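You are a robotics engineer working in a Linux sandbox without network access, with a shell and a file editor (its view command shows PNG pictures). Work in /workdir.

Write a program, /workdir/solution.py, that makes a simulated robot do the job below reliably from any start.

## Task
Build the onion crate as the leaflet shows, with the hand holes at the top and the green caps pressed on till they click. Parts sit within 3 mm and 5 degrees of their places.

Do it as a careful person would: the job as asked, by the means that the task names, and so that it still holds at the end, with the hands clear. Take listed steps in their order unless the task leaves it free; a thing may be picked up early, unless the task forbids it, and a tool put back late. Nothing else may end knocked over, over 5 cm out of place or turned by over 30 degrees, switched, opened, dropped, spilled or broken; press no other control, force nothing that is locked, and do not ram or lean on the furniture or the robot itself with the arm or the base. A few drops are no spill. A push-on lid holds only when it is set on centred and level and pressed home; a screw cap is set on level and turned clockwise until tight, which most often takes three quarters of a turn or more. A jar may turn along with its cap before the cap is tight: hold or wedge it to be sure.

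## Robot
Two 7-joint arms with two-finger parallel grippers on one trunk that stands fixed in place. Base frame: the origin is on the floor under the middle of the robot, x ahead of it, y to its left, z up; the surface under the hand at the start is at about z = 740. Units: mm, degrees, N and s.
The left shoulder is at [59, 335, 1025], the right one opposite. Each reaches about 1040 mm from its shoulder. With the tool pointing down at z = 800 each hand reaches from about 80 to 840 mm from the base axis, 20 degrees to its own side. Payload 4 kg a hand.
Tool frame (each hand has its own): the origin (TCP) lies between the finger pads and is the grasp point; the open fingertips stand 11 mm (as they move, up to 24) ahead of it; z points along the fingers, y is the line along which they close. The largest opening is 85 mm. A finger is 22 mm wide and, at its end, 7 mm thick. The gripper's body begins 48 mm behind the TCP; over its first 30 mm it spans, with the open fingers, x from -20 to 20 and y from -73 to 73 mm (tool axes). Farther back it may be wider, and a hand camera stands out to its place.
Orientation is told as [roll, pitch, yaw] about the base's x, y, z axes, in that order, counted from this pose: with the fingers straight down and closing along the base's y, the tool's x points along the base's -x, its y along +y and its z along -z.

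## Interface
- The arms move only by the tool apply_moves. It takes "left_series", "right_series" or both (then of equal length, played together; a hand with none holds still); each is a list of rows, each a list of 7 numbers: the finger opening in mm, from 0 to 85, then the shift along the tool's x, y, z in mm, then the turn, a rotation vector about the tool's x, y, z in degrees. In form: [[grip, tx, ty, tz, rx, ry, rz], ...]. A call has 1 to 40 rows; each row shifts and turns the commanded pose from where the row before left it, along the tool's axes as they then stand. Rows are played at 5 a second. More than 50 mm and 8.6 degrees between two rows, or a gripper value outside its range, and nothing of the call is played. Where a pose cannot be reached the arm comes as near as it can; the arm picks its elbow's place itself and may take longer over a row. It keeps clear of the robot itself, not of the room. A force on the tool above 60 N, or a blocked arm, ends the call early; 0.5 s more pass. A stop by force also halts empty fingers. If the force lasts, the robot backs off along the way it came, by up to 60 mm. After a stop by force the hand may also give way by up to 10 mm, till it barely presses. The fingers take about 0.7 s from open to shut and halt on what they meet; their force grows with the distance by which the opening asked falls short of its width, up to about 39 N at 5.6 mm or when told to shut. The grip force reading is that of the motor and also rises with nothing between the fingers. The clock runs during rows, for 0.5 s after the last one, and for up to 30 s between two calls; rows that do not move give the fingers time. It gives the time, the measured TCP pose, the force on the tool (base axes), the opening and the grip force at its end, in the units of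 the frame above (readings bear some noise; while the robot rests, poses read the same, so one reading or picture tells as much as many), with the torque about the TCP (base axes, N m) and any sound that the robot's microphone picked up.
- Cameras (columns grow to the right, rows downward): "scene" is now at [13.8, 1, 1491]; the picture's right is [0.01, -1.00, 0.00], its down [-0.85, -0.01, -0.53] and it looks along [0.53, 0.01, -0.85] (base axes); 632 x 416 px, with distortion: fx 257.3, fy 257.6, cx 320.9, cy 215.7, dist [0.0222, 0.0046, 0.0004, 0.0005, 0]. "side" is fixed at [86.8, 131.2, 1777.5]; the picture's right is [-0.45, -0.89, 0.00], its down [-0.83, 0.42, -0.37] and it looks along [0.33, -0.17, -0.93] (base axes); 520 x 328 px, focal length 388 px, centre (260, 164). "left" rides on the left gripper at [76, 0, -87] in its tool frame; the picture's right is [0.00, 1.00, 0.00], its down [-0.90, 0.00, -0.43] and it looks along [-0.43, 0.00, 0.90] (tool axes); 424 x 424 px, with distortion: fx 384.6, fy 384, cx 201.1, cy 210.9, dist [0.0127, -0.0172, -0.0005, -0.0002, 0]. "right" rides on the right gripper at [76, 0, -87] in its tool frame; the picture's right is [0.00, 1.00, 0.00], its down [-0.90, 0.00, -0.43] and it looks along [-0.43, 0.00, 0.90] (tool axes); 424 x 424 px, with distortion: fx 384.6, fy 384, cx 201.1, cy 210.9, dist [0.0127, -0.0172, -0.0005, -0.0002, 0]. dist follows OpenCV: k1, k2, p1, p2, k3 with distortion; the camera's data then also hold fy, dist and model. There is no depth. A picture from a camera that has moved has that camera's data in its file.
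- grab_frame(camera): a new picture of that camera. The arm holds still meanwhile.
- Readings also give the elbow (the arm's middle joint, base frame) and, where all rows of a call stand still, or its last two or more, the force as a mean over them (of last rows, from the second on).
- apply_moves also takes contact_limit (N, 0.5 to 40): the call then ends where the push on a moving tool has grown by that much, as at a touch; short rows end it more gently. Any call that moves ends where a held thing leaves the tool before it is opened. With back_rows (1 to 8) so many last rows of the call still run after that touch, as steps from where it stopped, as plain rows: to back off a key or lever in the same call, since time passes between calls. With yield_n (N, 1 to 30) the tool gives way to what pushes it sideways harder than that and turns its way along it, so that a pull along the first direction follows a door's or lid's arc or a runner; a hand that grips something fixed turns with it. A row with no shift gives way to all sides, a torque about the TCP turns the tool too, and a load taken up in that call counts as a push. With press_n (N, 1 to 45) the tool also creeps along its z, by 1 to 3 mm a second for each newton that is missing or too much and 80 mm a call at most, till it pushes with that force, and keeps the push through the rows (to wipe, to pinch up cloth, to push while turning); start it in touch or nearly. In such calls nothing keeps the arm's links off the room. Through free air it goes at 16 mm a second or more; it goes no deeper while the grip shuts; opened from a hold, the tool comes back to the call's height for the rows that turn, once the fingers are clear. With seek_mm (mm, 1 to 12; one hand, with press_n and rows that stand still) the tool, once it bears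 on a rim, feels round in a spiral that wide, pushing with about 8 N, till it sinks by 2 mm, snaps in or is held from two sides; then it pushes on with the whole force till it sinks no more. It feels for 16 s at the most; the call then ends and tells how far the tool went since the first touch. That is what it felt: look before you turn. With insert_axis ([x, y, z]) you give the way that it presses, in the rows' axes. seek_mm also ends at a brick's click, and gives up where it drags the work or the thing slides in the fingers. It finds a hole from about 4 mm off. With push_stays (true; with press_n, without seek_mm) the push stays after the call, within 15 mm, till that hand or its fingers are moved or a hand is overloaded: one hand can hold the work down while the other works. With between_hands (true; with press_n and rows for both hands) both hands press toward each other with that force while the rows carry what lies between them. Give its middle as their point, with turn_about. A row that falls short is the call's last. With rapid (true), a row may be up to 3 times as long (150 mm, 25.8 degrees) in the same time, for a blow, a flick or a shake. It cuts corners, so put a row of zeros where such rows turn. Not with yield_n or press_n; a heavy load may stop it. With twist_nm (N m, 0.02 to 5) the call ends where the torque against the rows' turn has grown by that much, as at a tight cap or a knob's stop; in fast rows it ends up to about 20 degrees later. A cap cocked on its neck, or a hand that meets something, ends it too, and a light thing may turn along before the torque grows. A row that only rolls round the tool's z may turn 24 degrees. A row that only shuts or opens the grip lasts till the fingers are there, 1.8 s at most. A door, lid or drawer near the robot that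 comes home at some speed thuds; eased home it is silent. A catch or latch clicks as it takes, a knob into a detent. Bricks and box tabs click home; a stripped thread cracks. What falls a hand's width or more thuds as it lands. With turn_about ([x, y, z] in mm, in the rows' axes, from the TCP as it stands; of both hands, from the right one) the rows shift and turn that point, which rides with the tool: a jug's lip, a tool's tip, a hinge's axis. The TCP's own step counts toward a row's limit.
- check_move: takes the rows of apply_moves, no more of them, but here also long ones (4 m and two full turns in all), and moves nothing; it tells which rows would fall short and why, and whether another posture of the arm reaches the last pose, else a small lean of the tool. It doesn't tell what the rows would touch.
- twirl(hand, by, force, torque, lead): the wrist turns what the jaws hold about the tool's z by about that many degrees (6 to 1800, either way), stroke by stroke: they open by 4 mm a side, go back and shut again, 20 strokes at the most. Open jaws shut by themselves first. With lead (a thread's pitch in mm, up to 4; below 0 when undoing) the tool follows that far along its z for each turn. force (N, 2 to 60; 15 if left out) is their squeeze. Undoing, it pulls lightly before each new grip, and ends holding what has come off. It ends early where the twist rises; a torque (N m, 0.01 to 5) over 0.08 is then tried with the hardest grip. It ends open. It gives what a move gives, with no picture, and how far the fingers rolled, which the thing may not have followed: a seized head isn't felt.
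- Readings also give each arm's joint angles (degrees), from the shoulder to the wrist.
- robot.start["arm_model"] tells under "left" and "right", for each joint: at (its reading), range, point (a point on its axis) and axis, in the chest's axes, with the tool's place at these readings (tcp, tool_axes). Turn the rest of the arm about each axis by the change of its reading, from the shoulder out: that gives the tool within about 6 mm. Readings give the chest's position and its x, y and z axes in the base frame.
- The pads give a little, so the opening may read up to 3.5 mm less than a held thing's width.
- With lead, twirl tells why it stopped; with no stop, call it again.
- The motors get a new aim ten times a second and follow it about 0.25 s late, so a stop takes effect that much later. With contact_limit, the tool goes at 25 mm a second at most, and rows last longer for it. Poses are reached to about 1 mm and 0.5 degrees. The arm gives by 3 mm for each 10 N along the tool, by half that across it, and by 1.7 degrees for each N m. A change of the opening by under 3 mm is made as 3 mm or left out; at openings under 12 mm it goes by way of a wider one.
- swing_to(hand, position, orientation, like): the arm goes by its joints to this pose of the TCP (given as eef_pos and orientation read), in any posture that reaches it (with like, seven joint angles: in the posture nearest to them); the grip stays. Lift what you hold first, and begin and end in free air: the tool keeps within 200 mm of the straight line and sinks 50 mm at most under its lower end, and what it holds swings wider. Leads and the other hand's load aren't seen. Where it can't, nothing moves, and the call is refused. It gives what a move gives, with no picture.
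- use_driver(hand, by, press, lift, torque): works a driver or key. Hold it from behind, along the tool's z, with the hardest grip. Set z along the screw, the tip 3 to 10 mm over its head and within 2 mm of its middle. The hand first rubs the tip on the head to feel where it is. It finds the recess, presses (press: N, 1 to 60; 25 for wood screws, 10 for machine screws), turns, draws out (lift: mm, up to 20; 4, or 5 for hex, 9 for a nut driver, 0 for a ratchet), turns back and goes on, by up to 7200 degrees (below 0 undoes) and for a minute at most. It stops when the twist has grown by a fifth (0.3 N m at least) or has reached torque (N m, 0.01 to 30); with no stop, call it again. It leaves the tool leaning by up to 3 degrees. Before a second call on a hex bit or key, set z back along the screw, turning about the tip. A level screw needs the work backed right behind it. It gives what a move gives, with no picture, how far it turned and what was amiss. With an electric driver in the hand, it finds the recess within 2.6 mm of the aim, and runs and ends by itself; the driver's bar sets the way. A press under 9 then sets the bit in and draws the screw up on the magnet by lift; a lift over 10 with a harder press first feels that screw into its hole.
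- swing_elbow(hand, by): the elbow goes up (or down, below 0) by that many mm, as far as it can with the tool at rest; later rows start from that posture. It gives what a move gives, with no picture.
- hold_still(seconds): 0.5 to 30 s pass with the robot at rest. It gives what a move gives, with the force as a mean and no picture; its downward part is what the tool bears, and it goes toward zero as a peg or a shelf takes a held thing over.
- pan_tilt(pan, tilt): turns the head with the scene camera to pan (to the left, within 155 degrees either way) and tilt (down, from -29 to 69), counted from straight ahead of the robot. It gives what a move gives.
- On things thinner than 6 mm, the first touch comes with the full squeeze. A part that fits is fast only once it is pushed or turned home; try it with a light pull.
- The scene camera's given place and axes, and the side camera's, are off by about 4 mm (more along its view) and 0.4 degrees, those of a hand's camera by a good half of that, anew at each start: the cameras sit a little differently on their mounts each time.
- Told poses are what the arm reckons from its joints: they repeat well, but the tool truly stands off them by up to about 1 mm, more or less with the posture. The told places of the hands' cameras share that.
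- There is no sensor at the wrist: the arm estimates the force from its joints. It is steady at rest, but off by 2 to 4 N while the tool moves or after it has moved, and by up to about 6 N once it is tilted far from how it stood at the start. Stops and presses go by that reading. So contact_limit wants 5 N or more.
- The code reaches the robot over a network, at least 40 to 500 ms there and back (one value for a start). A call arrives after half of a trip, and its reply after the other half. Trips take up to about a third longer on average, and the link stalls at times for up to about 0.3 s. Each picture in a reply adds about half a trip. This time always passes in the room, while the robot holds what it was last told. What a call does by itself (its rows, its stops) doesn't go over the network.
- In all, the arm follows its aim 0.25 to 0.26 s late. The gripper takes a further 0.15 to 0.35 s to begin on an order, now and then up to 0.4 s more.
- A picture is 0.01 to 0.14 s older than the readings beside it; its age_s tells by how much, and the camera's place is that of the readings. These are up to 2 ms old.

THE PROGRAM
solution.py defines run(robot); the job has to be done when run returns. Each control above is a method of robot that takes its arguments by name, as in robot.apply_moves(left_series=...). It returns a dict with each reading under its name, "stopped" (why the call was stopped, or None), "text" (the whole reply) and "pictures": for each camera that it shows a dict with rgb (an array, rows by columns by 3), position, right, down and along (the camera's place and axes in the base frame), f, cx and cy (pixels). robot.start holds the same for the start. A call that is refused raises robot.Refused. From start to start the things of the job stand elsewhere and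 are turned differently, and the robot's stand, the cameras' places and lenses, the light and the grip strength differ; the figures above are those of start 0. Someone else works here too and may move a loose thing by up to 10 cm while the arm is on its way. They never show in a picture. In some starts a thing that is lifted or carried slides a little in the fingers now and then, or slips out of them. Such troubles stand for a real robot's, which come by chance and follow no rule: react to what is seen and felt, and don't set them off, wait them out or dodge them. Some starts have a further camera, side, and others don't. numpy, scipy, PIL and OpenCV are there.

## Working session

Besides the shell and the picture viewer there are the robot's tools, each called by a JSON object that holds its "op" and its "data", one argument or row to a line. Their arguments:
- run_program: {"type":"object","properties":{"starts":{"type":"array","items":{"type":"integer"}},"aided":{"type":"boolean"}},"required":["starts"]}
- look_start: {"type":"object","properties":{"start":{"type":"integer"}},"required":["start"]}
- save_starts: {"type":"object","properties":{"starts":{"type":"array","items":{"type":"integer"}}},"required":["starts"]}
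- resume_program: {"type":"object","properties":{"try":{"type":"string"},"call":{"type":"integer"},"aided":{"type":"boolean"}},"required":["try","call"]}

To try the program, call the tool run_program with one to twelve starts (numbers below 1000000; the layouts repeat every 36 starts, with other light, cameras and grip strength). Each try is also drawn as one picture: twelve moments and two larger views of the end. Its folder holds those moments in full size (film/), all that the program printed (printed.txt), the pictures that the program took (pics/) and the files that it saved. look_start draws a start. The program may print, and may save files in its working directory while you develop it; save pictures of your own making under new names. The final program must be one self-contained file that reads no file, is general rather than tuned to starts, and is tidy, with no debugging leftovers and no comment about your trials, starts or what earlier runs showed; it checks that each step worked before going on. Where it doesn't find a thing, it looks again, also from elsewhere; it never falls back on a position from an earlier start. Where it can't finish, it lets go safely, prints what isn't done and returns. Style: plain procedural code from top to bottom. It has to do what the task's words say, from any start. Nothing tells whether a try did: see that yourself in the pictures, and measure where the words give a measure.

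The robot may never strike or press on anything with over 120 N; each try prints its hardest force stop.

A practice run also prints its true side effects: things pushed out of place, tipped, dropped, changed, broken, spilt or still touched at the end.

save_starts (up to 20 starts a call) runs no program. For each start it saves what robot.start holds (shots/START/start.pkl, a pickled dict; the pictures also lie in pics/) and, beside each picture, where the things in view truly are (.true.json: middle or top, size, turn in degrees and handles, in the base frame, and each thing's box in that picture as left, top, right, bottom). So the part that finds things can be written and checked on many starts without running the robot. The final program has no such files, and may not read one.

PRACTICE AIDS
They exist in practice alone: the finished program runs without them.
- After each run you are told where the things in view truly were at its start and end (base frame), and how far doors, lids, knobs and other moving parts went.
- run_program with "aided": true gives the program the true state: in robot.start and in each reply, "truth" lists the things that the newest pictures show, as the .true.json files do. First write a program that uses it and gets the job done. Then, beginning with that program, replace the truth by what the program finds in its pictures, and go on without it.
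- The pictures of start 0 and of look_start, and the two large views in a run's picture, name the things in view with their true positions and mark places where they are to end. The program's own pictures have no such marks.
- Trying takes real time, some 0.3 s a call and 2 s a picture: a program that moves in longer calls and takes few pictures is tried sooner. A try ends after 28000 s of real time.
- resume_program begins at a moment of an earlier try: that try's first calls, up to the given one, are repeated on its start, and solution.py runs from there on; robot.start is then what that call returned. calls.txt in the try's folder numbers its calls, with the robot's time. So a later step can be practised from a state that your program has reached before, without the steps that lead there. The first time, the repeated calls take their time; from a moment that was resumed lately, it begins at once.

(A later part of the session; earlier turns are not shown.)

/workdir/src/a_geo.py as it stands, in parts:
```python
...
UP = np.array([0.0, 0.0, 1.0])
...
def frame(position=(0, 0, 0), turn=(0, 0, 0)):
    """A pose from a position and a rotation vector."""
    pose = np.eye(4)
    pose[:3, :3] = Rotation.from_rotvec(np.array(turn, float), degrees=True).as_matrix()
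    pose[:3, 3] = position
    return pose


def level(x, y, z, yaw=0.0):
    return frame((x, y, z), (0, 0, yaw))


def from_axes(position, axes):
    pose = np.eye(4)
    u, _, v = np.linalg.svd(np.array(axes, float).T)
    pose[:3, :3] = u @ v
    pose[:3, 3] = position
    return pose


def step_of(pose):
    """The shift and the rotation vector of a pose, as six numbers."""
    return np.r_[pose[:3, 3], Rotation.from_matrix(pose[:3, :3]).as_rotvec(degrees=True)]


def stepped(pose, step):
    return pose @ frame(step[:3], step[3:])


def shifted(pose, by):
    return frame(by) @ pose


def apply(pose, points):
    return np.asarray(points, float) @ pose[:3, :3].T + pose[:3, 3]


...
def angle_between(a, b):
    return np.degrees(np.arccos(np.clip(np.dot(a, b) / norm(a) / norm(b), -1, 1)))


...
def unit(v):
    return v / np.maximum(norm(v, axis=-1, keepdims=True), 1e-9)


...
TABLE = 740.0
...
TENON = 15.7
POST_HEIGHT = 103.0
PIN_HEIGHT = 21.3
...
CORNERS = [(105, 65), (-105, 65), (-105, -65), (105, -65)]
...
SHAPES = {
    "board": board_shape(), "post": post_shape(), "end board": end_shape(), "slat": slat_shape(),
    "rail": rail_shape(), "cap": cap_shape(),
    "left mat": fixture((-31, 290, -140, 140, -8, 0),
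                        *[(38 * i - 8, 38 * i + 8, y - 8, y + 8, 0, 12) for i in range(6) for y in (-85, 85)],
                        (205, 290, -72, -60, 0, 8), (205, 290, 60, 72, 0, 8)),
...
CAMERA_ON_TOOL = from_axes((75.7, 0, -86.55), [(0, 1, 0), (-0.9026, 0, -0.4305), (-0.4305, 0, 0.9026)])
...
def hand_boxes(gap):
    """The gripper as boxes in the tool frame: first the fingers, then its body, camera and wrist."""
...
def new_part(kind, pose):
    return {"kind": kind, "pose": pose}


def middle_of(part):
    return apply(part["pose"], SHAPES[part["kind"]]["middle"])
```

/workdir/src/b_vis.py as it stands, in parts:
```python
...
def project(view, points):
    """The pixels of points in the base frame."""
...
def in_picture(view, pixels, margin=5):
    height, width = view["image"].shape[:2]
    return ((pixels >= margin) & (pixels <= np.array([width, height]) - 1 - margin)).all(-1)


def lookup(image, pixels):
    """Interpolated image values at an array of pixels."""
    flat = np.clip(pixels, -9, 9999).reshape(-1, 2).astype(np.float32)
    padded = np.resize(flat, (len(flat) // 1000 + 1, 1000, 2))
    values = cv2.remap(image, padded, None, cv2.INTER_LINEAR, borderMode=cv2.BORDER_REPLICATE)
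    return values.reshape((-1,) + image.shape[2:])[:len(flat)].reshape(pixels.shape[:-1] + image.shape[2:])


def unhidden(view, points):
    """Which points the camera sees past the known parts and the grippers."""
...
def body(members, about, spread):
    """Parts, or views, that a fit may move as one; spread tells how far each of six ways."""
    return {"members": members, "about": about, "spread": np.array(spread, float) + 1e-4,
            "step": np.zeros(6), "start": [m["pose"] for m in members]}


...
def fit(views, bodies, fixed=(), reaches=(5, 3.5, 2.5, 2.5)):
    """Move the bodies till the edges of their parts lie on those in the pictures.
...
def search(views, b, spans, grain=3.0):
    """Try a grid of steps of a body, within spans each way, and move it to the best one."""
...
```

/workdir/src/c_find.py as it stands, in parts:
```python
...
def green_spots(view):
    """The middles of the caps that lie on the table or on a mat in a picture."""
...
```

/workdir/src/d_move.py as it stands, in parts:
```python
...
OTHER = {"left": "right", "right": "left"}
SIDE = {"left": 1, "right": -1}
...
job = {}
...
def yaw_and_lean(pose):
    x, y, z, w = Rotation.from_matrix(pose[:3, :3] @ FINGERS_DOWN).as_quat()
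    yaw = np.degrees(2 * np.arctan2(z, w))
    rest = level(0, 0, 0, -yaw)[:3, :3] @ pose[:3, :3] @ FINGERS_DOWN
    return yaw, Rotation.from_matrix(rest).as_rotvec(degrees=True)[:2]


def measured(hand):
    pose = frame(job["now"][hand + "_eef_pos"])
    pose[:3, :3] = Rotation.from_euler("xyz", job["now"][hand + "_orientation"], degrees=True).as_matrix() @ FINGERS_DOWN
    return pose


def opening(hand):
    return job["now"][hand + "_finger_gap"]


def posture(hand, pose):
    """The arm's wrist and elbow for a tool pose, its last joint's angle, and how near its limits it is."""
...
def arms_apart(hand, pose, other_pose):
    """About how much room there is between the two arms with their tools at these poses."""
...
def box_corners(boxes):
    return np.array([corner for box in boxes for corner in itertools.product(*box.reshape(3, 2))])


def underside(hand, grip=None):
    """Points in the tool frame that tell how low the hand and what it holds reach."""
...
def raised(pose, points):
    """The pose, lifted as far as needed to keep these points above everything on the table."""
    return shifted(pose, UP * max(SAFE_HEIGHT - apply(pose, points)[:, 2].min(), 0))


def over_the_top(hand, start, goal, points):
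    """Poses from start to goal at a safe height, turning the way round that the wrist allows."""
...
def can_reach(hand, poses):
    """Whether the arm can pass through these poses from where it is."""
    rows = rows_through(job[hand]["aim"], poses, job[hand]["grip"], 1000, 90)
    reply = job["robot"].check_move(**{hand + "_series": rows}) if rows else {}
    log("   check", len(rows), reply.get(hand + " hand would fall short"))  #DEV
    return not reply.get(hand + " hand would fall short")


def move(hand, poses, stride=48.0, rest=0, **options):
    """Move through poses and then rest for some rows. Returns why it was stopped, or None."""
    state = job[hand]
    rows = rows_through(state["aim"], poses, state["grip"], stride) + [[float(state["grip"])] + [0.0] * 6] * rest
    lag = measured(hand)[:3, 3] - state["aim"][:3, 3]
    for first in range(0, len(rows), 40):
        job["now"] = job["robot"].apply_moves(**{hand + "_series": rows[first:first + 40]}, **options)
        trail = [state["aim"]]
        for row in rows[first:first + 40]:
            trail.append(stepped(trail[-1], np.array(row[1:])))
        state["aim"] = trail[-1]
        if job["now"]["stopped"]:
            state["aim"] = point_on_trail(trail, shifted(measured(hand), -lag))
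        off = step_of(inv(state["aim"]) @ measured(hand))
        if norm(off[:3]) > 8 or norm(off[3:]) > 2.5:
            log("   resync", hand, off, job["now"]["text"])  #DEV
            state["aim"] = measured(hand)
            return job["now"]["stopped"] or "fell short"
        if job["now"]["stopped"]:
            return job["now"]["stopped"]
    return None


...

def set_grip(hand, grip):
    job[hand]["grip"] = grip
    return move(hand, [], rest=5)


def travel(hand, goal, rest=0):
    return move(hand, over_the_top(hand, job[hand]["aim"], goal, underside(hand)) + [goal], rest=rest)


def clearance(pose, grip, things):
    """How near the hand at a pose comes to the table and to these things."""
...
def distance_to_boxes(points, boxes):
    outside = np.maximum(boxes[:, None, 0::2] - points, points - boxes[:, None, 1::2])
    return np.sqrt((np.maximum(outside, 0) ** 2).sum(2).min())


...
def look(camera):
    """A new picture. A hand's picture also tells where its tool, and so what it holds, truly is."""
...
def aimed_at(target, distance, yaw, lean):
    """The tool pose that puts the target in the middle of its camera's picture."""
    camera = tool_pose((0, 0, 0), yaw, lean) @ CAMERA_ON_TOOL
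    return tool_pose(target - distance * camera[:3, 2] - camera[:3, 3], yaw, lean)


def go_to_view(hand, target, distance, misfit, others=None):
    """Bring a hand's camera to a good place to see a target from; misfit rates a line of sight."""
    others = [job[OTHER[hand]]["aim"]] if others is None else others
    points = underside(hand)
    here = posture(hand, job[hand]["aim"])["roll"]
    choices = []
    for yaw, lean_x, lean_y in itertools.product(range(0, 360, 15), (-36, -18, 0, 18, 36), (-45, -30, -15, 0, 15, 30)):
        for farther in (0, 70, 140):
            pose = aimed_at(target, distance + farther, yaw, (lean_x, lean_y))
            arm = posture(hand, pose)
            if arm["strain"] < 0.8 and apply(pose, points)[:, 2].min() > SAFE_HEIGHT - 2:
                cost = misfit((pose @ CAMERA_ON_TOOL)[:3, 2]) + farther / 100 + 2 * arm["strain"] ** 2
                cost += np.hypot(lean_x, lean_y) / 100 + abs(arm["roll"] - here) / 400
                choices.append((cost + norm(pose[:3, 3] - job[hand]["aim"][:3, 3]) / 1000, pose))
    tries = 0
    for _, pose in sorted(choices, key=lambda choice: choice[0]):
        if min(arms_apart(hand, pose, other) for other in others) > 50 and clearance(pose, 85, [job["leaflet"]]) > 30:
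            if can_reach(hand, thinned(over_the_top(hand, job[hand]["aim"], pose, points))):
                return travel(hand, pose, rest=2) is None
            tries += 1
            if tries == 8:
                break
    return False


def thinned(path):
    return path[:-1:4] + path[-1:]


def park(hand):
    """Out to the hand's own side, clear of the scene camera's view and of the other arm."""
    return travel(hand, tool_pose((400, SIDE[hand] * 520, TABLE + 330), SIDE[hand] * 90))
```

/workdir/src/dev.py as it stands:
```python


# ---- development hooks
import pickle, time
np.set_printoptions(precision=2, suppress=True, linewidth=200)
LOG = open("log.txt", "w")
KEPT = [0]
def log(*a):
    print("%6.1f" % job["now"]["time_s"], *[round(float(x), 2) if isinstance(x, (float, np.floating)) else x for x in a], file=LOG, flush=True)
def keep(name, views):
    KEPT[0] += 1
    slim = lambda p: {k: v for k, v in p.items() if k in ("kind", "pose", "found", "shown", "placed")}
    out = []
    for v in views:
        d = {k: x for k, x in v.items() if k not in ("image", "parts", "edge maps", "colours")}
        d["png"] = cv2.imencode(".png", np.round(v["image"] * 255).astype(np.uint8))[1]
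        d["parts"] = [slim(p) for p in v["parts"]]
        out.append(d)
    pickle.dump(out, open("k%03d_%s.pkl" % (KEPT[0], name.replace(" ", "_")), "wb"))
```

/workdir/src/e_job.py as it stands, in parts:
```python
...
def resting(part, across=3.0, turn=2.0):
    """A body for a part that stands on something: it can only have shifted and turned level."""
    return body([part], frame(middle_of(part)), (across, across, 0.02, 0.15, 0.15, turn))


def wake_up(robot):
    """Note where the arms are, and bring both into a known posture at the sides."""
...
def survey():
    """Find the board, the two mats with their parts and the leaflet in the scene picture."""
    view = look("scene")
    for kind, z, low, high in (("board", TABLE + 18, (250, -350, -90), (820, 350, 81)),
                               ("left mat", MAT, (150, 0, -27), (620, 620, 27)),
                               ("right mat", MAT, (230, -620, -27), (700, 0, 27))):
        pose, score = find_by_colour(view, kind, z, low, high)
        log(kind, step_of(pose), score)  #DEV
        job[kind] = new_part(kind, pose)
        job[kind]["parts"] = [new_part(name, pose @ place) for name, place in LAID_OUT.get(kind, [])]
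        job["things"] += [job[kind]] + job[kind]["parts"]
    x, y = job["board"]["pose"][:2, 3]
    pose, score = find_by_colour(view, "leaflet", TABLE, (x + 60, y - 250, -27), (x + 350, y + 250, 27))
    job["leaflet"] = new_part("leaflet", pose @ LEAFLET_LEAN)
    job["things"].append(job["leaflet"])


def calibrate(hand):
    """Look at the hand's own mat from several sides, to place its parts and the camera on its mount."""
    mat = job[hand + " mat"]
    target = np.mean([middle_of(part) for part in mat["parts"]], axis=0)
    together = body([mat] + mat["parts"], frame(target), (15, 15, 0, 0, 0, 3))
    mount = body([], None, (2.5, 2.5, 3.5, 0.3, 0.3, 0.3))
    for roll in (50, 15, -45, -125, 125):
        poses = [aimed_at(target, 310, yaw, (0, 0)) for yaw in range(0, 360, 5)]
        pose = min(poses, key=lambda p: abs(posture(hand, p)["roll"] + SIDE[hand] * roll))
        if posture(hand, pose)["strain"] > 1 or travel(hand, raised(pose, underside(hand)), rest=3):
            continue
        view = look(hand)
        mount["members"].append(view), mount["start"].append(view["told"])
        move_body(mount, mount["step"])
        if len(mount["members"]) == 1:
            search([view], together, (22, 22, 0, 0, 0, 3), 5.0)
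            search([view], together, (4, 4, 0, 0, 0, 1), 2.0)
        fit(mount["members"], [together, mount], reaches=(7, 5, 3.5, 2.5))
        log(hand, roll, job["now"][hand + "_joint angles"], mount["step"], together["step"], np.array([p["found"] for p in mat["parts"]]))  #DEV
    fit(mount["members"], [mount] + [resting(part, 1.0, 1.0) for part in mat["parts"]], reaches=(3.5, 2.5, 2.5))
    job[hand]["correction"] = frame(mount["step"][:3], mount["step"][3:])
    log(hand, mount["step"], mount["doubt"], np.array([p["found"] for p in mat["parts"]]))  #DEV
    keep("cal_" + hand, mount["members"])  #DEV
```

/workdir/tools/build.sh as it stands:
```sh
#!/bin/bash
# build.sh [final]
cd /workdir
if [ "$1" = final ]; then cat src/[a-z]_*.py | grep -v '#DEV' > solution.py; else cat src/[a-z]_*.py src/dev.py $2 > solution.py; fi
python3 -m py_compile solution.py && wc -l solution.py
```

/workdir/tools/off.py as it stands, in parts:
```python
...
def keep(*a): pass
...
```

View /workdir/view/a.png

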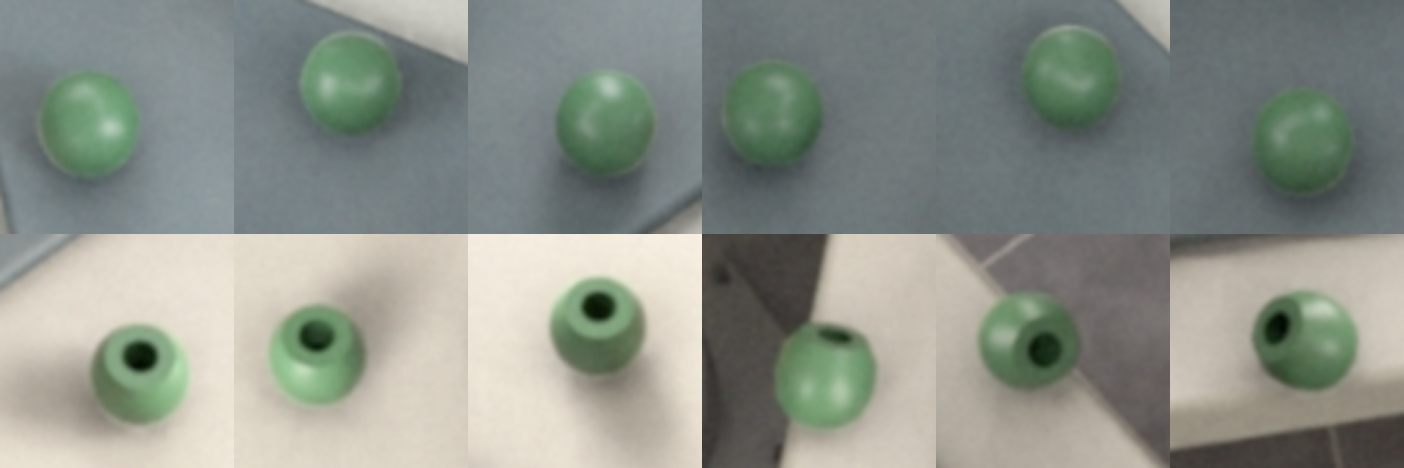

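```bash
cd /workdir
cat >> src/c_find.py <<'E'
def cap_pose(middle, axis):
    """The pose of a cap with this middle and axis; its y axis is level."""
    pose = level(*middle, np.degrees(np.arctan2(axis[1], axis[0]))) @ frame(turn=(0, angle_between(axis, UP), 0))
    return pose @ frame(-SHAPES["cap"]["middle"])


def cap_axis(views, middle):
    """Which way a cap's top points: away from its dark hole, or up if no picture shows the hole."""
    count = np.arange(900) + 0.5
    z, angle = 1 - count / 450, count * np.pi * (3 - np.sqrt(5))
    ways = np.c_[np.sqrt(1 - z * z) * np.cos(angle), np.sqrt(1 - z * z) * np.sin(angle), z]
    u = unit(np.cross(ways, UP))
    spokes = np.stack([np.cos(a) * u + np.sin(a) * np.cross(ways, u) for a in np.arange(10) * np.pi / 5], 1)
    mouths = middle + 11.5 * ways[:, None]
    score = np.zeros(len(ways))
    for view in views:
        facing = ways @ unit(view["pose"][:3, 3] - middle)
        if in_picture(view, project(view, middle), 25) and unhidden(view, np.array([middle + 13 * UP]))[0]:
            hole, face = (lookup(view["image"][..., 1], project(view, mouths + r * spokes)) for r in (2.0, 6.3))
            score += np.clip(1 - hole.mean(1) / (np.sort(face, axis=1)[:, 2] + 0.01), 0, 1) ** 2 * (facing > 0.25)
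    log("   hole", np.sqrt(score.max()), ways[score.argmax()])  #DEV
    return -unit((score[:, None] * ways)[score > 0.8 * score.max()].sum(0)) if score.max() > 0.3 ** 2 else UP


E
python3 - <<'E'
s=open('/workdir/src/e_job.py').read()
s=s.replace('''    for roll in (50, 15, -45, -125, 125):
        poses = [aimed_at(target, 310, yaw, (0, 0)) for yaw in range(0, 360, 5)]
''','''    for roll, aside in ((120, 0), (85, 50), (20, -60), (-50, 60), (-125, -50)):
        poses = [aimed_at(target, 310, yaw, (0, 0)) @ frame((0, aside, 0)) for yaw in range(0, 360, 5)]
''')
s=s.replace('''    job["things"].append(job["leaflet"])
''','''    job["things"].append(job["leaflet"])
    note_caps(view)


def loose(kind):
    return [thing for thing in job["things"] if thing["kind"] == kind and not thing.get("placed")]


def forget(part):
    job["things"][:] = others_than(part)


def others_than(part):
    return [thing for thing in job["things"] if thing is not part]


def note_caps(view):
    """Add the caps that a picture shows and that aren't known yet."""
    for spot in green_spots(view):
        known = [middle_of(cap) for cap in job["things"] if cap["kind"] == "cap"]
        if all(norm(np.cross(middle - spot, unit(spot - view["pose"][:3, 3]))) > 20 for middle in known):
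            job["things"].append(new_part("cap", cap_pose(spot, UP)))
''')
s+='''def inspect_cap(hand, cap):
    """Look at a cap from three sides, to see where it lies and which way up. False if it is gone."""
    views = []
    for roll in (110, 0, -110)[::1 if posture(hand, job[hand]["aim"])["roll"] > 0 else -1]:
        poses = [aimed_at(middle_of(cap), 290, yaw, (0, -lean)) for yaw in range(0, 360, 10) for lean in (0, 12)]
        arms = [posture(hand, raised(pose, underside(hand))) for pose in poses]
        best = np.argmin([abs(arm["roll"] - roll) + 60 * arm["strain"] + 5 * (k % 2 == 0) for k, arm in enumerate(arms)])
        travel(hand, raised(poses[best], underside(hand)), rest=2)
        views.append(look(hand))
        spots = [spot for spot in green_spots(views[-1]) if norm(spot - middle_of(cap)) < (25 if len(views) == 1 else 8)]
        if spots:
            cap["pose"] = cap_pose(min(spots, key=lambda spot: norm(spot - middle_of(cap))), UP)
            cap["seen"] = True
    if not cap.get("seen"):
        forget(cap)
        return False
    middle = middle_of(cap)
    fit(views, [body([cap], frame(middle), (2, 2, 0.5, 0, 0, 0))])
    axis = cap_axis(views, middle_of(cap))
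    if axis[2] < 0.99:
        cap["pose"] = cap_pose(middle_of(cap), axis)
        fit(views, [body([cap], frame(middle), (1, 1, 0.5, 5, 5, 5))], reaches=(2.5, 2.5))
        axis = cap["pose"][:3, 2]
        cap["pose"] = cap_pose(middle_of(cap), axis if axis[2] > -0.98 else -UP)
    log("cap", middle_of(cap), "tilt", angle_between(cap["pose"][:3, 2], UP), cap["found"])  #DEV
    keep("cap", views)  #DEV
    return True


'''
open('/workdir/src/e_job.py','w').write(s)
s=open('/workdir/src/d_move.py').read()
s=s.replace('''def set_grip(hand, grip):
    job[hand]["grip"] = grip
    return move(hand, [], rest=5)
''','''def set_grip(hand, grip):
    job[hand]["grip"] = grip
    return move(hand, [], rest=4)


def move_by(hand, shift, **options):
    return move(hand, [shifted(job[hand]["aim"], shift)], **options)
''')
s=s.replace('''log("   resync", hand, off, job["now"]["text"])''','''log("   resync", hand, off, job["now"]["stopped"], job["now"].get(hand + " hand fell short"), [k for k in job["now"] if "short" in k])''')
s=s.replace('''    log("   check", len(rows), reply.get(hand + " hand would fall short"))  #DEV
''','''    if reply.get(hand + " hand would fall short"): log("   check", hand, len(rows), reply.get(hand + " hand would fall short")[:110])  #DEV
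''')
s=s.replace('''        if job["now"]["stopped"]:
            state["aim"] = point_on_trail''','''        for key in set(job["now"]) - set(job["robot"].start) - {"left_mean force", "right_mean force", "left joints allow a turn about the tool's z of", "right joints allow a turn about the tool's z of"}: log("   NEW", key, job["now"][key])  #DEV
        if job["now"]["stopped"] and "as much as was asked" not in job["now"]["stopped"]: log("   STOP", job["now"]["stopped"])  #DEV
        if job["now"]["stopped"]:
            state["aim"] = point_on_trail''')
open('/workdir/src/d_move.py','w').write(s)
E
cat > src/f_build.py <<'E'
# ---------------------------------------------------------------- choosing a grasp

AXES = np.eye(3)

# For each kind: its hand, its width in the fingers, the opening that goes round it, the axes along which the
# fingers may close, the point that they grip, its shifts along the part, and how far it is ahead of the TCP.
HANDLING = {
    "post": {"hand": "right", "width": 24, "open": 42, "axes": AXES[:2], "point": 91, "alongs": (0,), "ahead": 4},
    "end board": {"hand": "right", "width": 7, "open": 26, "axes": AXES[1:2], "point": 94, "alongs": (0, -12, 12),
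                  "ahead": 4},
    "slat": {"hand": "left", "width": 7, "open": 18, "axes": AXES[1:2], "point": 19, "alongs": (0, -15, 15, -30, 30),
             "ahead": 12},
    "rail": {"hand": "left", "width": 26, "open": 34, "axes": AXES[1:2], "point": 5, "alongs": (0, -20, 20),
             "ahead": 14},
    "cap": {"hand": "right", "width": 24, "open": 36, "axes": [level(0, 0, 0, a)[:3, 0] for a in range(0, 180, 30)],
            "point": 12, "alongs": (0,), "ahead": 16},
}


def grasps_of(part):
    """Tool poses for gripping a part as it lies, each with a cost for leaning and being off its middle."""
    how = HANDLING[part["kind"]]
    for axis, sign in itertools.product(how["axes"], (1, -1)):
        y = sign * part["pose"][:3, :3] @ axis
        if abs(y[2]) < 0.3:
            down = unit(y * y[2] - UP)
            for lean, along in itertools.product(range(-60, 61, 10), how["alongs"]):
                tool = from_axes(apply(part["pose"], (along, 0, how["point"])), [np.cross(y, down), y, down])
                cost = (lean / 30) ** 2 + (along / 45) ** 2 + 10 * abs(y[2])
                yield cost, tool @ frame(turn=(0, lean, 0)) @ frame((0, 0, -how["ahead"]))


def ways_to_carry(hand, parts, goals):
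    """The best ways to take one of these parts to a goal, within reach and touching nothing.

    goals(grasp) lists where the part may go when it is held so, as (cost, pose, name).
    """
    kind = parts[0]["kind"]
    grip = HANDLING[kind]["open"]
    choices = []
    for part in parts:
        for cost, pick in grasps_of(part):
            grasp = inv(part["pose"]) @ pick
            points = np.vstack([box_corners(hand_boxes(grip)), apply(inv(grasp), box_corners(SHAPES[kind]["bounds"]))])
            strain = reach_strain(hand, pick, points)
            for extra, goal, name in goals(grasp) if strain < 1 else ():
                put = goal @ grasp
                put_strain = reach_strain(hand, put, points) if put[2, 2] < -0.3 and abs(put[2, 1]) < 0.35 else 1
                if put_strain < 1:
                    choices.append({"cost": cost + extra + 2 * (strain ** 2 + put_strain ** 2), "part": part,
                                    "pick": pick, "goal": goal, "name": name, "points": points})
    ways = []
    for way in sorted(choices, key=lambda way: way["cost"])[:300]:
        if len(ways) >= 6 and way["cost"] > sorted(w["cost"] for w in ways)[5]:
            break
        part = way["part"]
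        for lift in {"post": (0, 6, 12), "cap": (0, 2, 4)}.get(kind, (0, 4, 8)):
            way["grasp"] = inv(part["pose"]) @ shifted(way["pick"], UP * lift)
            room = min(clearance(pose @ way["grasp"], grip, others_than(part)) for pose in (part["pose"], way["goal"]))
            if room > 1.5:
                way["cost"] += max(0.5 - room / 10, 0) + lift / 30
                way["room"] = room, lift  #DEV
                ways.append(way)
                break
    return sorted(ways, key=lambda way: way["cost"])[:6]


def reach_strain(hand, pose, points):
    return max(posture(hand, tool)["strain"] for tool in (pose, raised(pose, points)))


def steer(hand, tool, wanted, gain=1.0):
    """The pose to ask for, so that the tool, now truly at one pose, comes to the wanted one."""
    return stepped(tool, gain * step_of(inv(tool) @ wanted)) @ inv(tool) @ job[hand]["aim"]


# ---------------------------------------------------------------- taking a part

def hover_over(hand, way):
    job[hand]["grip"] = 60
    travel(hand, raised(shifted(way["part"]["pose"] @ way["grasp"], UP * 50), underside(hand)))


def can_carry(hand, way):
    pick, put = way["part"]["pose"] @ way["grasp"], way["goal"] @ way["grasp"]
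    return can_reach(hand, [pick] + thinned(over_the_top(hand, pick, put, way["points"])) + [put])


def grip_part(hand, way):
    """Look at a part from just above it, then go round it and shut the fingers."""
    part, grasp = way["part"], way["grasp"]
    how = HANDLING[part["kind"]]
    job[hand]["grip"] = how["open"] + 14
    move(hand, [shifted(part["pose"] @ grasp, UP * 45)], rest=3)
    view = look(hand)
    lying = resting(part, turn=0 if part["kind"] == "cap" else 2)
    fit([view], [lying], reaches=(8, 5, 3.5, 2.5))
    log("take", part["kind"], lying["step"][[0, 1, 5]], "found", part["found"], int(part["shown"]), "lag", step_of(inv(job[hand]["aim"]) @ view["tool"])[:3])  #DEV
    keep("take_" + part["kind"], [view])  #DEV
    if part["found"] < 0.5:
        return False
    set_grip(hand, how["open"])
    stopped = move(hand, [steer(hand, view["tool"], part["pose"] @ grasp)], contact_limit=10)
    if stopped is None:
        set_grip(hand, 0)
    log("gripped", stopped, opening(hand), job["now"][hand + "_ft_force"])  #DEV
    return stopped is None and is_holding(hand, part)


def is_holding(hand, part):
    return abs(opening(hand) - HANDLING[part["kind"]]["width"] + 0.5) < 3


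def take(hand, way):
    """Grip a part and lift it out of its place."""
    if not grip_part(hand, way):
        let_go(hand, way["part"]["kind"])
        return False
    job[hand].update({"holds": way["part"], "in hand": inv(way["grasp"])})
    move_by(hand, UP * 24, stride=8)
    return True


def let_go(hand, kind):
    """Open the fingers a little, and go straight up."""
    set_grip(hand, HANDLING[kind]["open"])
    job[hand]["holds"] = None
    move_by(hand, UP * 30, stride=15)
    job[hand]["grip"] = 60
    move(hand, [raised(job[hand]["aim"], underside(hand))], rest=2)


# ---------------------------------------------------------------- putting it in

def crate_parts():
    return [job["board"]] + [thing for thing in job["things"] if thing.get("placed")]


def crate_body(across=3.0, turn=1.0):
    return body(crate_parts(), job["board"]["pose"], (across, across, 0, 0, 0, turn))


def watcher_body(view):
    return body([view], None, (0.7, 0.7, 0.7, 0.1, 0.1, 0.1))


def watch(hand, way, slot):
    """Bring the idle hand's camera to where it sees the part go in, across the crate's corner."""
    board = job["board"]["pose"]
    target = apply(way["goal"], SHAPES[slot["kind"]]["middle"]) + UP * slot["entry"] * 0.7
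    pick, put = way["part"]["pose"] @ way["grasp"], way["goal"] @ way["grasp"]

    def misfit(sight):
        x, y, z = sight @ board[:3, :3]
        wanted = {"end board": 30, "slat": 60, "rail": 60}.get(slot["kind"], 45)
        across, down = np.degrees(np.arctan2(abs(y), abs(x))), np.degrees(np.arcsin(-z))
        return ((across - wanted) / 40) ** 2 + ((down - 28) / 25) ** 2 + max(SIDE[hand] * sight[1] + 0.3, 0)

    job[hand]["grip"] = 85
    return go_to_view(hand, target, 340, misfit, [put] + thinned(over_the_top(OTHER[hand], pick, put, way["points"])))


def measure_held(hand, slack):
    """Find the crate and the held part in both hands' pictures. Returns the tool's true pose."""
    part = job[hand]["holds"]
    views = [look(hand), look(OTHER[hand])]
    tool = views[0]["tool"]
    part["pose"] = tool @ job[hand]["in hand"]
    held = body([part], tool, (2 * slack, 0.7, 2 * slack, 0.5, 2 * slack, 0.5))
    crate = crate_body()
    watcher = watcher_body(views[1])
    fit(views, [crate, held, watcher], reaches=(7, 5, 3.5, 2.5, 2.5))
    job[hand]["in hand"] = inv(tool) @ part["pose"]
    log("  held", held["step"], "f", part["found"], int(part["shown"]), "crate", crate["step"][[0, 1, 5]], job["board"]["found"], "w", watcher["step"][:3])  #DEV
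    keep("held_" + part["kind"], views)  #DEV
    return tool


def misplacement(part, pose):
    """How far the part stands sideways, at its worst, from where it would be at that pose."""
    points = box_corners(SHAPES[part["kind"]]["bounds"]) * ((0, 0, 1) if part["kind"] == "cap" else 1)
    return norm((apply(part["pose"], points) - apply(pose, points))[:, :2], axis=1).max()


def line_up(hand, seat, height):
    """Bring the held part to a height over its seat, correcting by the pictures till it is true."""
    part = job[hand]["holds"]
    tool, gain = measure_held(hand, 1.5), 1.0
    for attempt in range(4):
        wanted = shifted(job["board"]["pose"] @ seat, UP * height)
        aim = steer(hand, tool, wanted @ inv(job[hand]["in hand"]), gain)
        move(hand, [shifted(aim, UP * 6), aim], stride=20, rest=2)
        tool = measure_held(hand, 0.5)
        wanted = shifted(job["board"]["pose"] @ seat, UP * height)
        off = misplacement(part, wanted)
        log("  off", step_of(inv(wanted) @ part["pose"]), off)  #DEV
        if off < 0.75:
            break
        gain = 0.65 if off < 2 else 1.0


def push_down(hand, distance, force):
    """Move down till the push has grown by this force, and tell how far the tool truly went."""
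    before = measured(hand)
    stopped = move_by(hand, -UP * distance, stride=5 if force < 10 else 2, rest=1, contact_limit=force)
    log("  push", distance, force, "stopped" if stopped else "-", measured(hand)[:3, 3] - before[:3, 3], job["now"][hand + "_ft_force"])  #DEV
    return before[2, 3] - measured(hand)[2, 3]


def press_home(hand, force):
    """Push on firmly, then ease off. Returns how far the tool went."""
    aim = job[hand]["aim"]
    went = push_down(hand, 0.7 * force, force)
    move(hand, [shifted(aim, UP * (1.5 - went))], stride=5)
    return went


def put_in(hand, way, slot):
    part, seat = way["part"], way["name"]
    travel(hand, raised(job["board"]["pose"] @ seat @ way["grasp"], underside(hand)), rest=2)
    line_up(hand, seat, slot["entry"] + 4)
    depth = part["pose"][2, 3] - (job["board"]["pose"] @ seat)[2, 3]
    short = depth - push_down(hand, depth + 3, 8)
    log("down short", short)  #DEV
    short -= press_home(hand, 30 if slot["kind"] == "cap" else 14)
    log("pressed short", short)  #DEV
    let_go(hand, part["kind"])
    views = [look(hand), look(OTHER[hand])]
    part["pose"] = job["board"]["pose"] @ seat
    own = body([part], part["pose"], (1, 1, 2, 1, 1, 1))
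    fit(views, [crate_body(), own, watcher_body(views[1])], reaches=(7, 5, 3.5, 2.5, 2.5))
    log("placed", step_of(inv(job["board"]["pose"] @ seat) @ part["pose"]), part["found"])  #DEV
    keep("placed_" + part["kind"], views)  #DEV
    part.update(placed=True, pose=job["board"]["pose"] @ seat)
    return short < 3


# ---------------------------------------------------------------- turning a cap the right way up

def free_spots():
    """Places on the right mat where a cap can be set down, well away from everything else."""
    mat = job["right mat"]["pose"]
    spots = apply(mat, [(x, y, 0) for x in (-85, -55, 45, 112) for y in (-105, -50, 0, 50, 105)])
    return [spot for spot in spots if all(norm(middle_of(cap) - spot) > 45 for cap in loose("cap"))]


def cap_goals(hand, cap, tilts):
    """Goals for setting a cap down at one of these tilts, given as (cost, tilt)."""
    shoulder = job[hand]["shoulder"]
    spots = sorted(free_spots(), key=lambda spot: abs(norm((spot - shoulder)[:2]) - 460))[:5]

    def goals(grasp):
        spin = level(0, 0, 0, np.degrees(np.arctan2(grasp[0, 1], grasp[1, 1])))
        for (cost, tilt), sign in itertools.product(tilts, (1, -1)):
            turned = frame(turn=(0, sign * tilt, 0)) @ spin @ frame(-SHAPES["cap"]["middle"])
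            lean = angle_between((turned @ grasp)[:3, 2], -UP)
            for spot, yaw in itertools.product(spots, range(0, 360, 30)) if lean < 62 else ():
                goal = level(*(spot + UP * (14.5 + tilt % 106 / 15)), yaw) @ turned
                toward = unit(goal[:2, 2]) @ unit((shoulder - spot)[:2]) if tilt > 90 else 0.3
                yield cost + (lean / 30) ** 2 + 3 * (toward - 0.3) ** 2, goal, None

    return goals


def turn_cap(cap):
    """Turn a fallen cap upright, or else to where that can be done next time."""
    for tilts in ([(0, 0), (0.5, 10), (1.5, 20)], [(0, 106)]):
        for hand in ("right", "left"):
            for way in ways_to_carry(hand, [cap], cap_goals(hand, cap, tilts)):
                log("turn", hand, way["cost"], way["room"], "leans", yaw_and_lean(way["pick"])[1], yaw_and_lean(way["goal"] @ way["grasp"])[1], "to", way["goal"][:3, 3], way["goal"][:3, 2])  #DEV
                park(OTHER[hand])
                hover_over(hand, way)
                if can_carry(hand, way):
                    if take(hand, way):
                        travel(hand, shifted(way["goal"] @ way["grasp"], UP * 8))
                        push_down(hand, 10, 6)
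                        let_go(hand, "cap")
                        cap["pose"] = way["goal"]
                    cap["seen"] = False
                    return True
    return False


# ---------------------------------------------------------------- keeping the crate within reach

def overreach(board):
    """By how much the crate's seats lie farther out than the hands work well."""
    corners = apply(board, [(x, y, 0) for x, y in CORNERS]) - job["right"]["shoulder"]
    sides = apply(board, [(0, 65, 0), (0, -65, 0)]) - job["left"]["shoulder"]
    return max(norm(corners[:, :2], axis=1).max() - 745, norm(sides[:, :2], axis=1).max() - 650)


def nearer_place():
    """The smallest shift of the board, clear of everything else, that brings it within reach."""
    board = job["board"]["pose"]
    mats = [job["left mat"], job["right mat"]]
    front = max(apply(mat["pose"], SHAPES[mat["kind"]]["wire"])[:, 0].min() for mat in mats)
    others = [thing for thing in job["things"] if all(thing is not part for part in crate_parts())]
    wire = np.vstack([apply(thing["pose"], SHAPES[thing["kind"]]["wire"]) for thing in others])
    wire = wire[wire[:, 2] < TABLE + 30] * (1, 1, 0) + UP * (board[2, 3] - 1)

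    def room(shift):
        return distance_to_boxes(apply(inv(shifted(board, shift)), wire), SHAPES["board"]["boxes"])

    least = min(room(np.zeros(3)) - 1, 12)
    shifts = [np.array([x, y, 0.0]) for x in range(-220, 1, 10) for y in range(-100, 101, 10)]
    for shift in sorted(shifts, key=lambda s: 10 * max(overreach(shifted(board, s)), 0) + norm(s)):
        on_table = apply(shifted(board, shift), SHAPES["board"]["wire"])[:, 0].min() > front
        if on_table and all(room(shift * t) > least for t in (1, 0.75, 0.5, 0.25)):
            return shift
    return np.zeros(3)


def draw_crate_nearer():
    """Slide the crate nearer by a post or an end board that already stands in it."""
    shift = nearer_place()
    log("draw", overreach(job["board"]["pose"]), shift, overreach(shifted(job["board"]["pose"], shift)))  #DEV
    handles = [part for part in crate_parts() if part["kind"] in ("post", "end board")]
    for part in handles if norm(shift) > 15 else ():
        for way in ways_to_carry("right", [part], lambda grasp: [(0, shifted(part["pose"], shift), None)])[:2]:
            park("left")
            hover_over("right", way)
            pick = part["pose"] @ way["grasp"]
            if can_reach("right", [pick, shifted(pick, shift)]):
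                before, pose = measured("right"), part["pose"]
                if grip_part("right", way):
                    before = measured("right")
                    move_by("right", shift - UP, stride=6)
                    log("drawn", job["now"]["right_ft_force"], job["now"]["right_ft_torque"])  #DEV
                part["pose"] = pose
                for member in crate_parts():
                    member["pose"] = shifted(member["pose"], (measured("right") - before)[:3, 3] * (1, 1, 0))
                let_go("right", part["kind"])
                park("right")
                find_crate()
                return


def find_crate():
    """Place the crate exactly, from the left hand's camera."""
    board = job["board"]
    go_to_view("left", middle_of(board), 360, lambda sight: (1 + sight[2]) * 6)
    view = look("left")
    crate = crate_body(15, 3)
    search([view], crate, (24, 24, 0, 0, 0, 5), 5.0)
    fit([view], [crate], reaches=(7, 5, 3.5, 2.5))
    log("board", crate["step"], board["found"], step_of(board["pose"]))  #DEV


# ---------------------------------------------------------------- the job

def leaflet_steps():
    """The leaflet's steps in order. Each has slots: a kind of part, the poses on the board in which
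    it sits right, and how far above them it enters."""
    def slot(kind, x, y, z, yaws, entry):
        return {"kind": kind, "seats": [level(x, y, z, yaw) for yaw in yaws], "entry": entry}

    steps = [[slot("post", x, y, 0, [180 + 90 * k], TENON) for k, (x, y) in enumerate(CORNERS)],
             [slot("end board", x, 0, 0, (90, 270), POST_HEIGHT) for x in (105, -105)]]
    steps += [[slot("slat", 0, y, z, (0, 180), POST_HEIGHT - z) for y in (65, -65)] for z in (0, 34, 68)]
    steps.append([slot("rail", 0, y, POST_HEIGHT, (0, 180), PIN_HEIGHT) for y in (65, -65)])
    steps.append([slot("cap", x, y, POST_HEIGHT + 10, range(0, 360, 30), PIN_HEIGHT - 10) for x, y in CORNERS])
    return steps


def ready_caps():
    """Find a cap, turn it upright if it has fallen over, and return it."""
    for attempt in range(8):
        if not loose("cap"):
            park("left"), park("right")
            note_caps(look("scene"))
        if not loose("cap"):
            break
        cap = min(loose("cap"), key=lambda cap: (not cap.get("seen"), cap["pose"][2, 2] < 0.9, middle_of(cap)[1]))
        if not cap.get("seen") and not inspect_cap("right", cap):
            continue
        if cap["pose"][2, 2] > 0.9:
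            return [cap]
        if not turn_cap(cap):
            break
    return []


def add_part(slot):
    kind = slot["kind"]
    hand = HANDLING[kind]["hand"]
    parts = ready_caps() if kind == "cap" else loose(kind)
    goals = [(0, job["board"]["pose"] @ seat, seat) for seat in slot["seats"]]
    for way in ways_to_carry(hand, parts, lambda grasp: goals) if parts else ():
        log("WAY", kind, way["cost"], "room", way["room"], "grasp", way["grasp"][:3, 3], yaw_and_lean(way["grasp"])[1], "rolls", int(posture(hand, way["pick"])["roll"]), int(posture(hand, way["goal"] @ way["grasp"])["roll"]))  #DEV
        if arms_apart(hand, raised(way["pick"], way["points"]), job[OTHER[hand]]["aim"]) < 80:
            park(OTHER[hand])
        hover_over(hand, way)
        if watch(OTHER[hand], way, slot) and can_carry(hand, way):
            return take(hand, way) and put_in(hand, way, slot)
    return False


E
cat > src/z_run.py <<'E'
def run(robot):
    wake_up(robot)
    survey()
    calibrate("right")
    park("right")
    calibrate("left")
    find_crate()
    for step in leaflet_steps():
        shoulder = job[HANDLING[step[0]["kind"]]["hand"]]["shoulder"]
        for slot in sorted(step, key=lambda slot: norm((job["board"]["pose"] @ slot["seats"][0])[:3, 3] - shoulder)):
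            if len(crate_parts()) == 2 and overreach(job["board"]["pose"]) > 25:
                draw_crate_nearer()
            if not add_part(slot):
                print("failed", slot["kind"])
                return
    park("left"), park("right")
E
python3 - <<'E'
s=open('/workdir/src/d_move.py').read()
s=s.replace('''    points = underside(hand)
    here = posture(hand, job[hand]["aim"])["roll"]
    choices = []
''','''    points = underside(hand)
    here = posture(hand, job[hand]["aim"])["roll"]
    camera = job[hand]["aim"] @ CAMERA_ON_TOOL
    sight = target - camera[:3, 3]
    choices = []
    if angle_between(sight, camera[:3, 2]) < 11 and norm(sight) > distance - 50:
        choices.append((misfit(unit(sight)) + abs(norm(sight) - distance) / 100, job[hand]["aim"]))
''')
open('/workdir/src/d_move.py','w').write(s)
E
tools/build.sh
```

```text
1383 solution.py
```

{"op": "run_program", "data": {
  "starts": [0,6,7]
}}

```text
start 0: the program ran to its end; ended at 259 s after 142 calls; force stops 0; side effects: none; picture: runs/012_start0/film.png
truly, at the start (base frame, mm): bottom board middle [535.0, 30.0, 749.0], turned -90.0 degrees; slat middle [360.0, 320.0, 765.0], turned -90.0 degrees; slat middle [398.0, 320.0, 765.0], turned -90.0 degrees; slat middle [436.0, 320.0, 765.0], turned -90.0 degrees; slat middle [474.0, 320.0, 765.0], turned -90.0 degrees; slat middle [512.0, 320.0, 765.0], turned -90.0 degrees; slat middle [550.0, 320.0, 765.0], turned -90.0 degrees; top rail middle [582.0, 320.0, 761.0], turned -90.0 degrees; top rail middle [630.0, 320.0, 761.0], turned -90.0 degrees; corner post middle [446.0, -158.0, 820.0], turned -91.0 degrees; corner post middle [445.0, -222.0, 820.0], turned -91.0 degrees; corner post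 middle [443.0, -286.0, 820.0], turned -91.0 degrees; corner post middle [442.0, -350.0, 820.0], turned -91.0 degrees; end board middle [524.0, -256.0, 799.0], turned -91.0 degrees; end board middle [589.0, -257.0, 799.0], turned -91.0 degrees; ball cap middle [380.0, -130.0, 759.0], turned -152.0 degrees
truly, at the end (base frame, mm): bottom board middle [535.0, 32.0, 749.0], turned -90.0 degrees; slat middle [360.0, 320.0, 765.0], turned -90.0 degrees; slat middle [398.0, 320.0, 765.0], turned -90.0 degrees; slat middle [436.0, 320.0, 765.0], turned -90.0 degrees; slat middle [474.0, 320.0, 765.0], turned -90.0 degrees; slat middle [512.0, 320.0, 765.0], turned -90.0 degrees; slat middle [550.0, 320.0, 765.0], turned -90.0 degrees; top rail middle [582.0, 320.0, 761.0], turned -90.0 degrees; top rail middle [630.0, 320.0, 761.0], turned -90.0 degrees; corner post middle [471.0, -74.0, 812.0], turned 1.0 degrees; corner post middle [469.0, 136.0, 812.0], turned -89.0 degrees; corner post middle [599.0, 137.0, 812.0], turned 179.0 degrees; corner post middle [601.0, -73.0, 812.0], turned 90.0 degrees; end board middle [524.0, -256.0, 799.0], turned -91.0 degrees; end board middle [589.0, -257.0, 799.0], turned -91.0 degrees; ball cap middle [380.0, -130.0, 759.0], turned -152.0 degrees
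failed post

start 6: the program ran to its end; ended at 961 s after 557 calls; force stops 0; side effects: none; picture: runs/012_start6/film.png
truly, at the start (base frame, mm): bottom board middle [631.0, 142.0, 749.0], turned -177.0 degrees; slat middle [460.0, 412.0, 765.0], turned -93.0 degrees; slat middle [498.0, 410.0, 765.0], turned -93.0 degrees; slat middle [536.0, 408.0, 765.0], turned -93.0 degrees; slat middle [574.0, 407.0, 765.0], turned -93.0 degrees; slat middle [612.0, 405.0, 765.0], turned -93.0 degrees; slat middle [650.0, 403.0, 765.0], turned -93.0 degrees; top rail middle [682.0, 401.0, 761.0], turned -93.0 degrees; top rail middle [730.0, 399.0, 761.0], turned -93.0 degrees; corner post middle [562.0, -65.0, 820.0], turned -90.0 degrees; corner post middle [562.0, -129.0, 820.0], turned -90.0 degrees; corner post middle [563.0, -193.0, 820.0], turned -90.0 degrees; corner post middle [563.0, -257.0, 820.0], turned -90.0 degrees; end board middle [642.0, -160.0, 799.0], turned -90.0 degrees; end board middle [707.0, -160.0, 799.0], turned -90.0 degrees; ball cap middle [512.0, -35.0, 759.0], turned 77.0 degrees
truly, at the end (base frame, mm): bottom board middle [563.0, 85.0, 749.0], turned -177.0 degrees; slat middle [560.0, 150.0, 843.0], turned 4.0 degrees; slat middle [567.0, 20.0, 809.0], turned 3.0 degrees; slat middle [567.0, 20.0, 775.0], turned 3.0 degrees; slat middle [560.0, 150.0, 809.0], turned 3.0 degrees; slat middle [560.0, 150.0, 775.0], turned -177.0 degrees; slat middle [567.0, 20.0, 843.0], turned 4.0 degrees; top rail middle [560.0, 149.0, 866.0], turned 3.0 degrees; top rail middle [567.0, 20.0, 866.0], turned 4.0 degrees; corner post middle [462.0, 14.0, 812.0], turned 4.0 degrees; corner post middle [455.0, 144.0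, 812.0], turned -86.0 degrees; corner post middle [665.0, 156.0, 812.0], turned -177.0 degrees; corner post middle [672.0, 26.0, 812.0], turned 93.0 degrees; end board middle [459.0, 78.0, 809.0], turned 93.0 degrees; end board middle [668.0, 92.0, 809.0], turned -87.0 degrees; ball cap middle [665.0, 156.0, 883.0], turned -39.0 degrees

start 7: the program ran to its end; ended at 118 s after 63 calls; force stops 0; side effects: none; picture: runs/012_start7/film.png
truly, at the start (base frame, mm): bottom board middle [532.0, -19.0, 749.0], turned -84.0 degrees; slat middle [361.0, 274.0, 765.0], turned -88.0 degrees; slat middle [399.0, 276.0, 765.0], turned -88.0 degrees; slat middle [437.0, 277.0, 765.0], turned -88.0 degrees; slat middle [475.0, 279.0, 765.0], turned -88.0 degrees; slat middle [513.0, 280.0, 765.0], turned -88.0 degrees; slat middle [551.0, 282.0, 765.0], turned -88.0 degrees; top rail middle [583.0, 283.0, 761.0], turned -88.0 degrees; top rail middle [631.0, 285.0, 761.0], turned -88.0 degrees; corner post middle [460.0, -214.0, 820.0], turned -90.0 degrees; corner post middle [460.0, -278.0, 820.0], turned -90.0 degrees; corner post middle [460.0, -342.0, 820.0], turned -90.0 degrees; corner post middle [460.0, -406.0, 820.0], turned -90.0 degrees; end board middle [540.0, -310.0, 799.0], turned -90.0 degrees; end board middle [605.0, -310.0, 799.0], turned -90.0 degrees; ball cap middle [403.0, -206.0, 759.0], turned -37.0 degrees
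truly, at the end (base frame, mm): bottom board middle [532.0, -19.0, 749.0], turned -84.0 degrees; slat middle [361.0, 274.0, 765.0], turned -88.0 degrees; slat middle [399.0, 276.0, 765.0], turned -88.0 degrees; slat middle [437.0, 277.0, 765.0], turned -88.0 degrees; slat middle [475.0, 279.0, 765.0], turned -88.0 degrees; slat middle [513.0, 280.0, 765.0], turned -88.0 degrees; slat middle [551.0, 282.0, 765.0], turned -88.0 degrees; top rail middle [583.0, 283.0, 761.0], turned -88.0 degrees; top rail middle [631.0, 285.0, 761.0], turned -88.0 degrees; corner post middle [460.0, -214.0, 820.0], turned -90.0 degrees; corner post middle [460.0, -278.0, 820.0], turned -90.0 degrees; corner post middle [460.0, -342.0, 820.0], turned -90.0 degrees; corner post middle [549.0, -122.0, 770.0], turned 82.0 degrees; end board middle [540.0, -310.0, 799.0], turned -90.0 degrees; end board middle [605.0, -310.0, 799.0], turned -90.0 degrees; ball cap middle [403.0, -206.0, 759.0], turned -37.0 degrees
failed post
```

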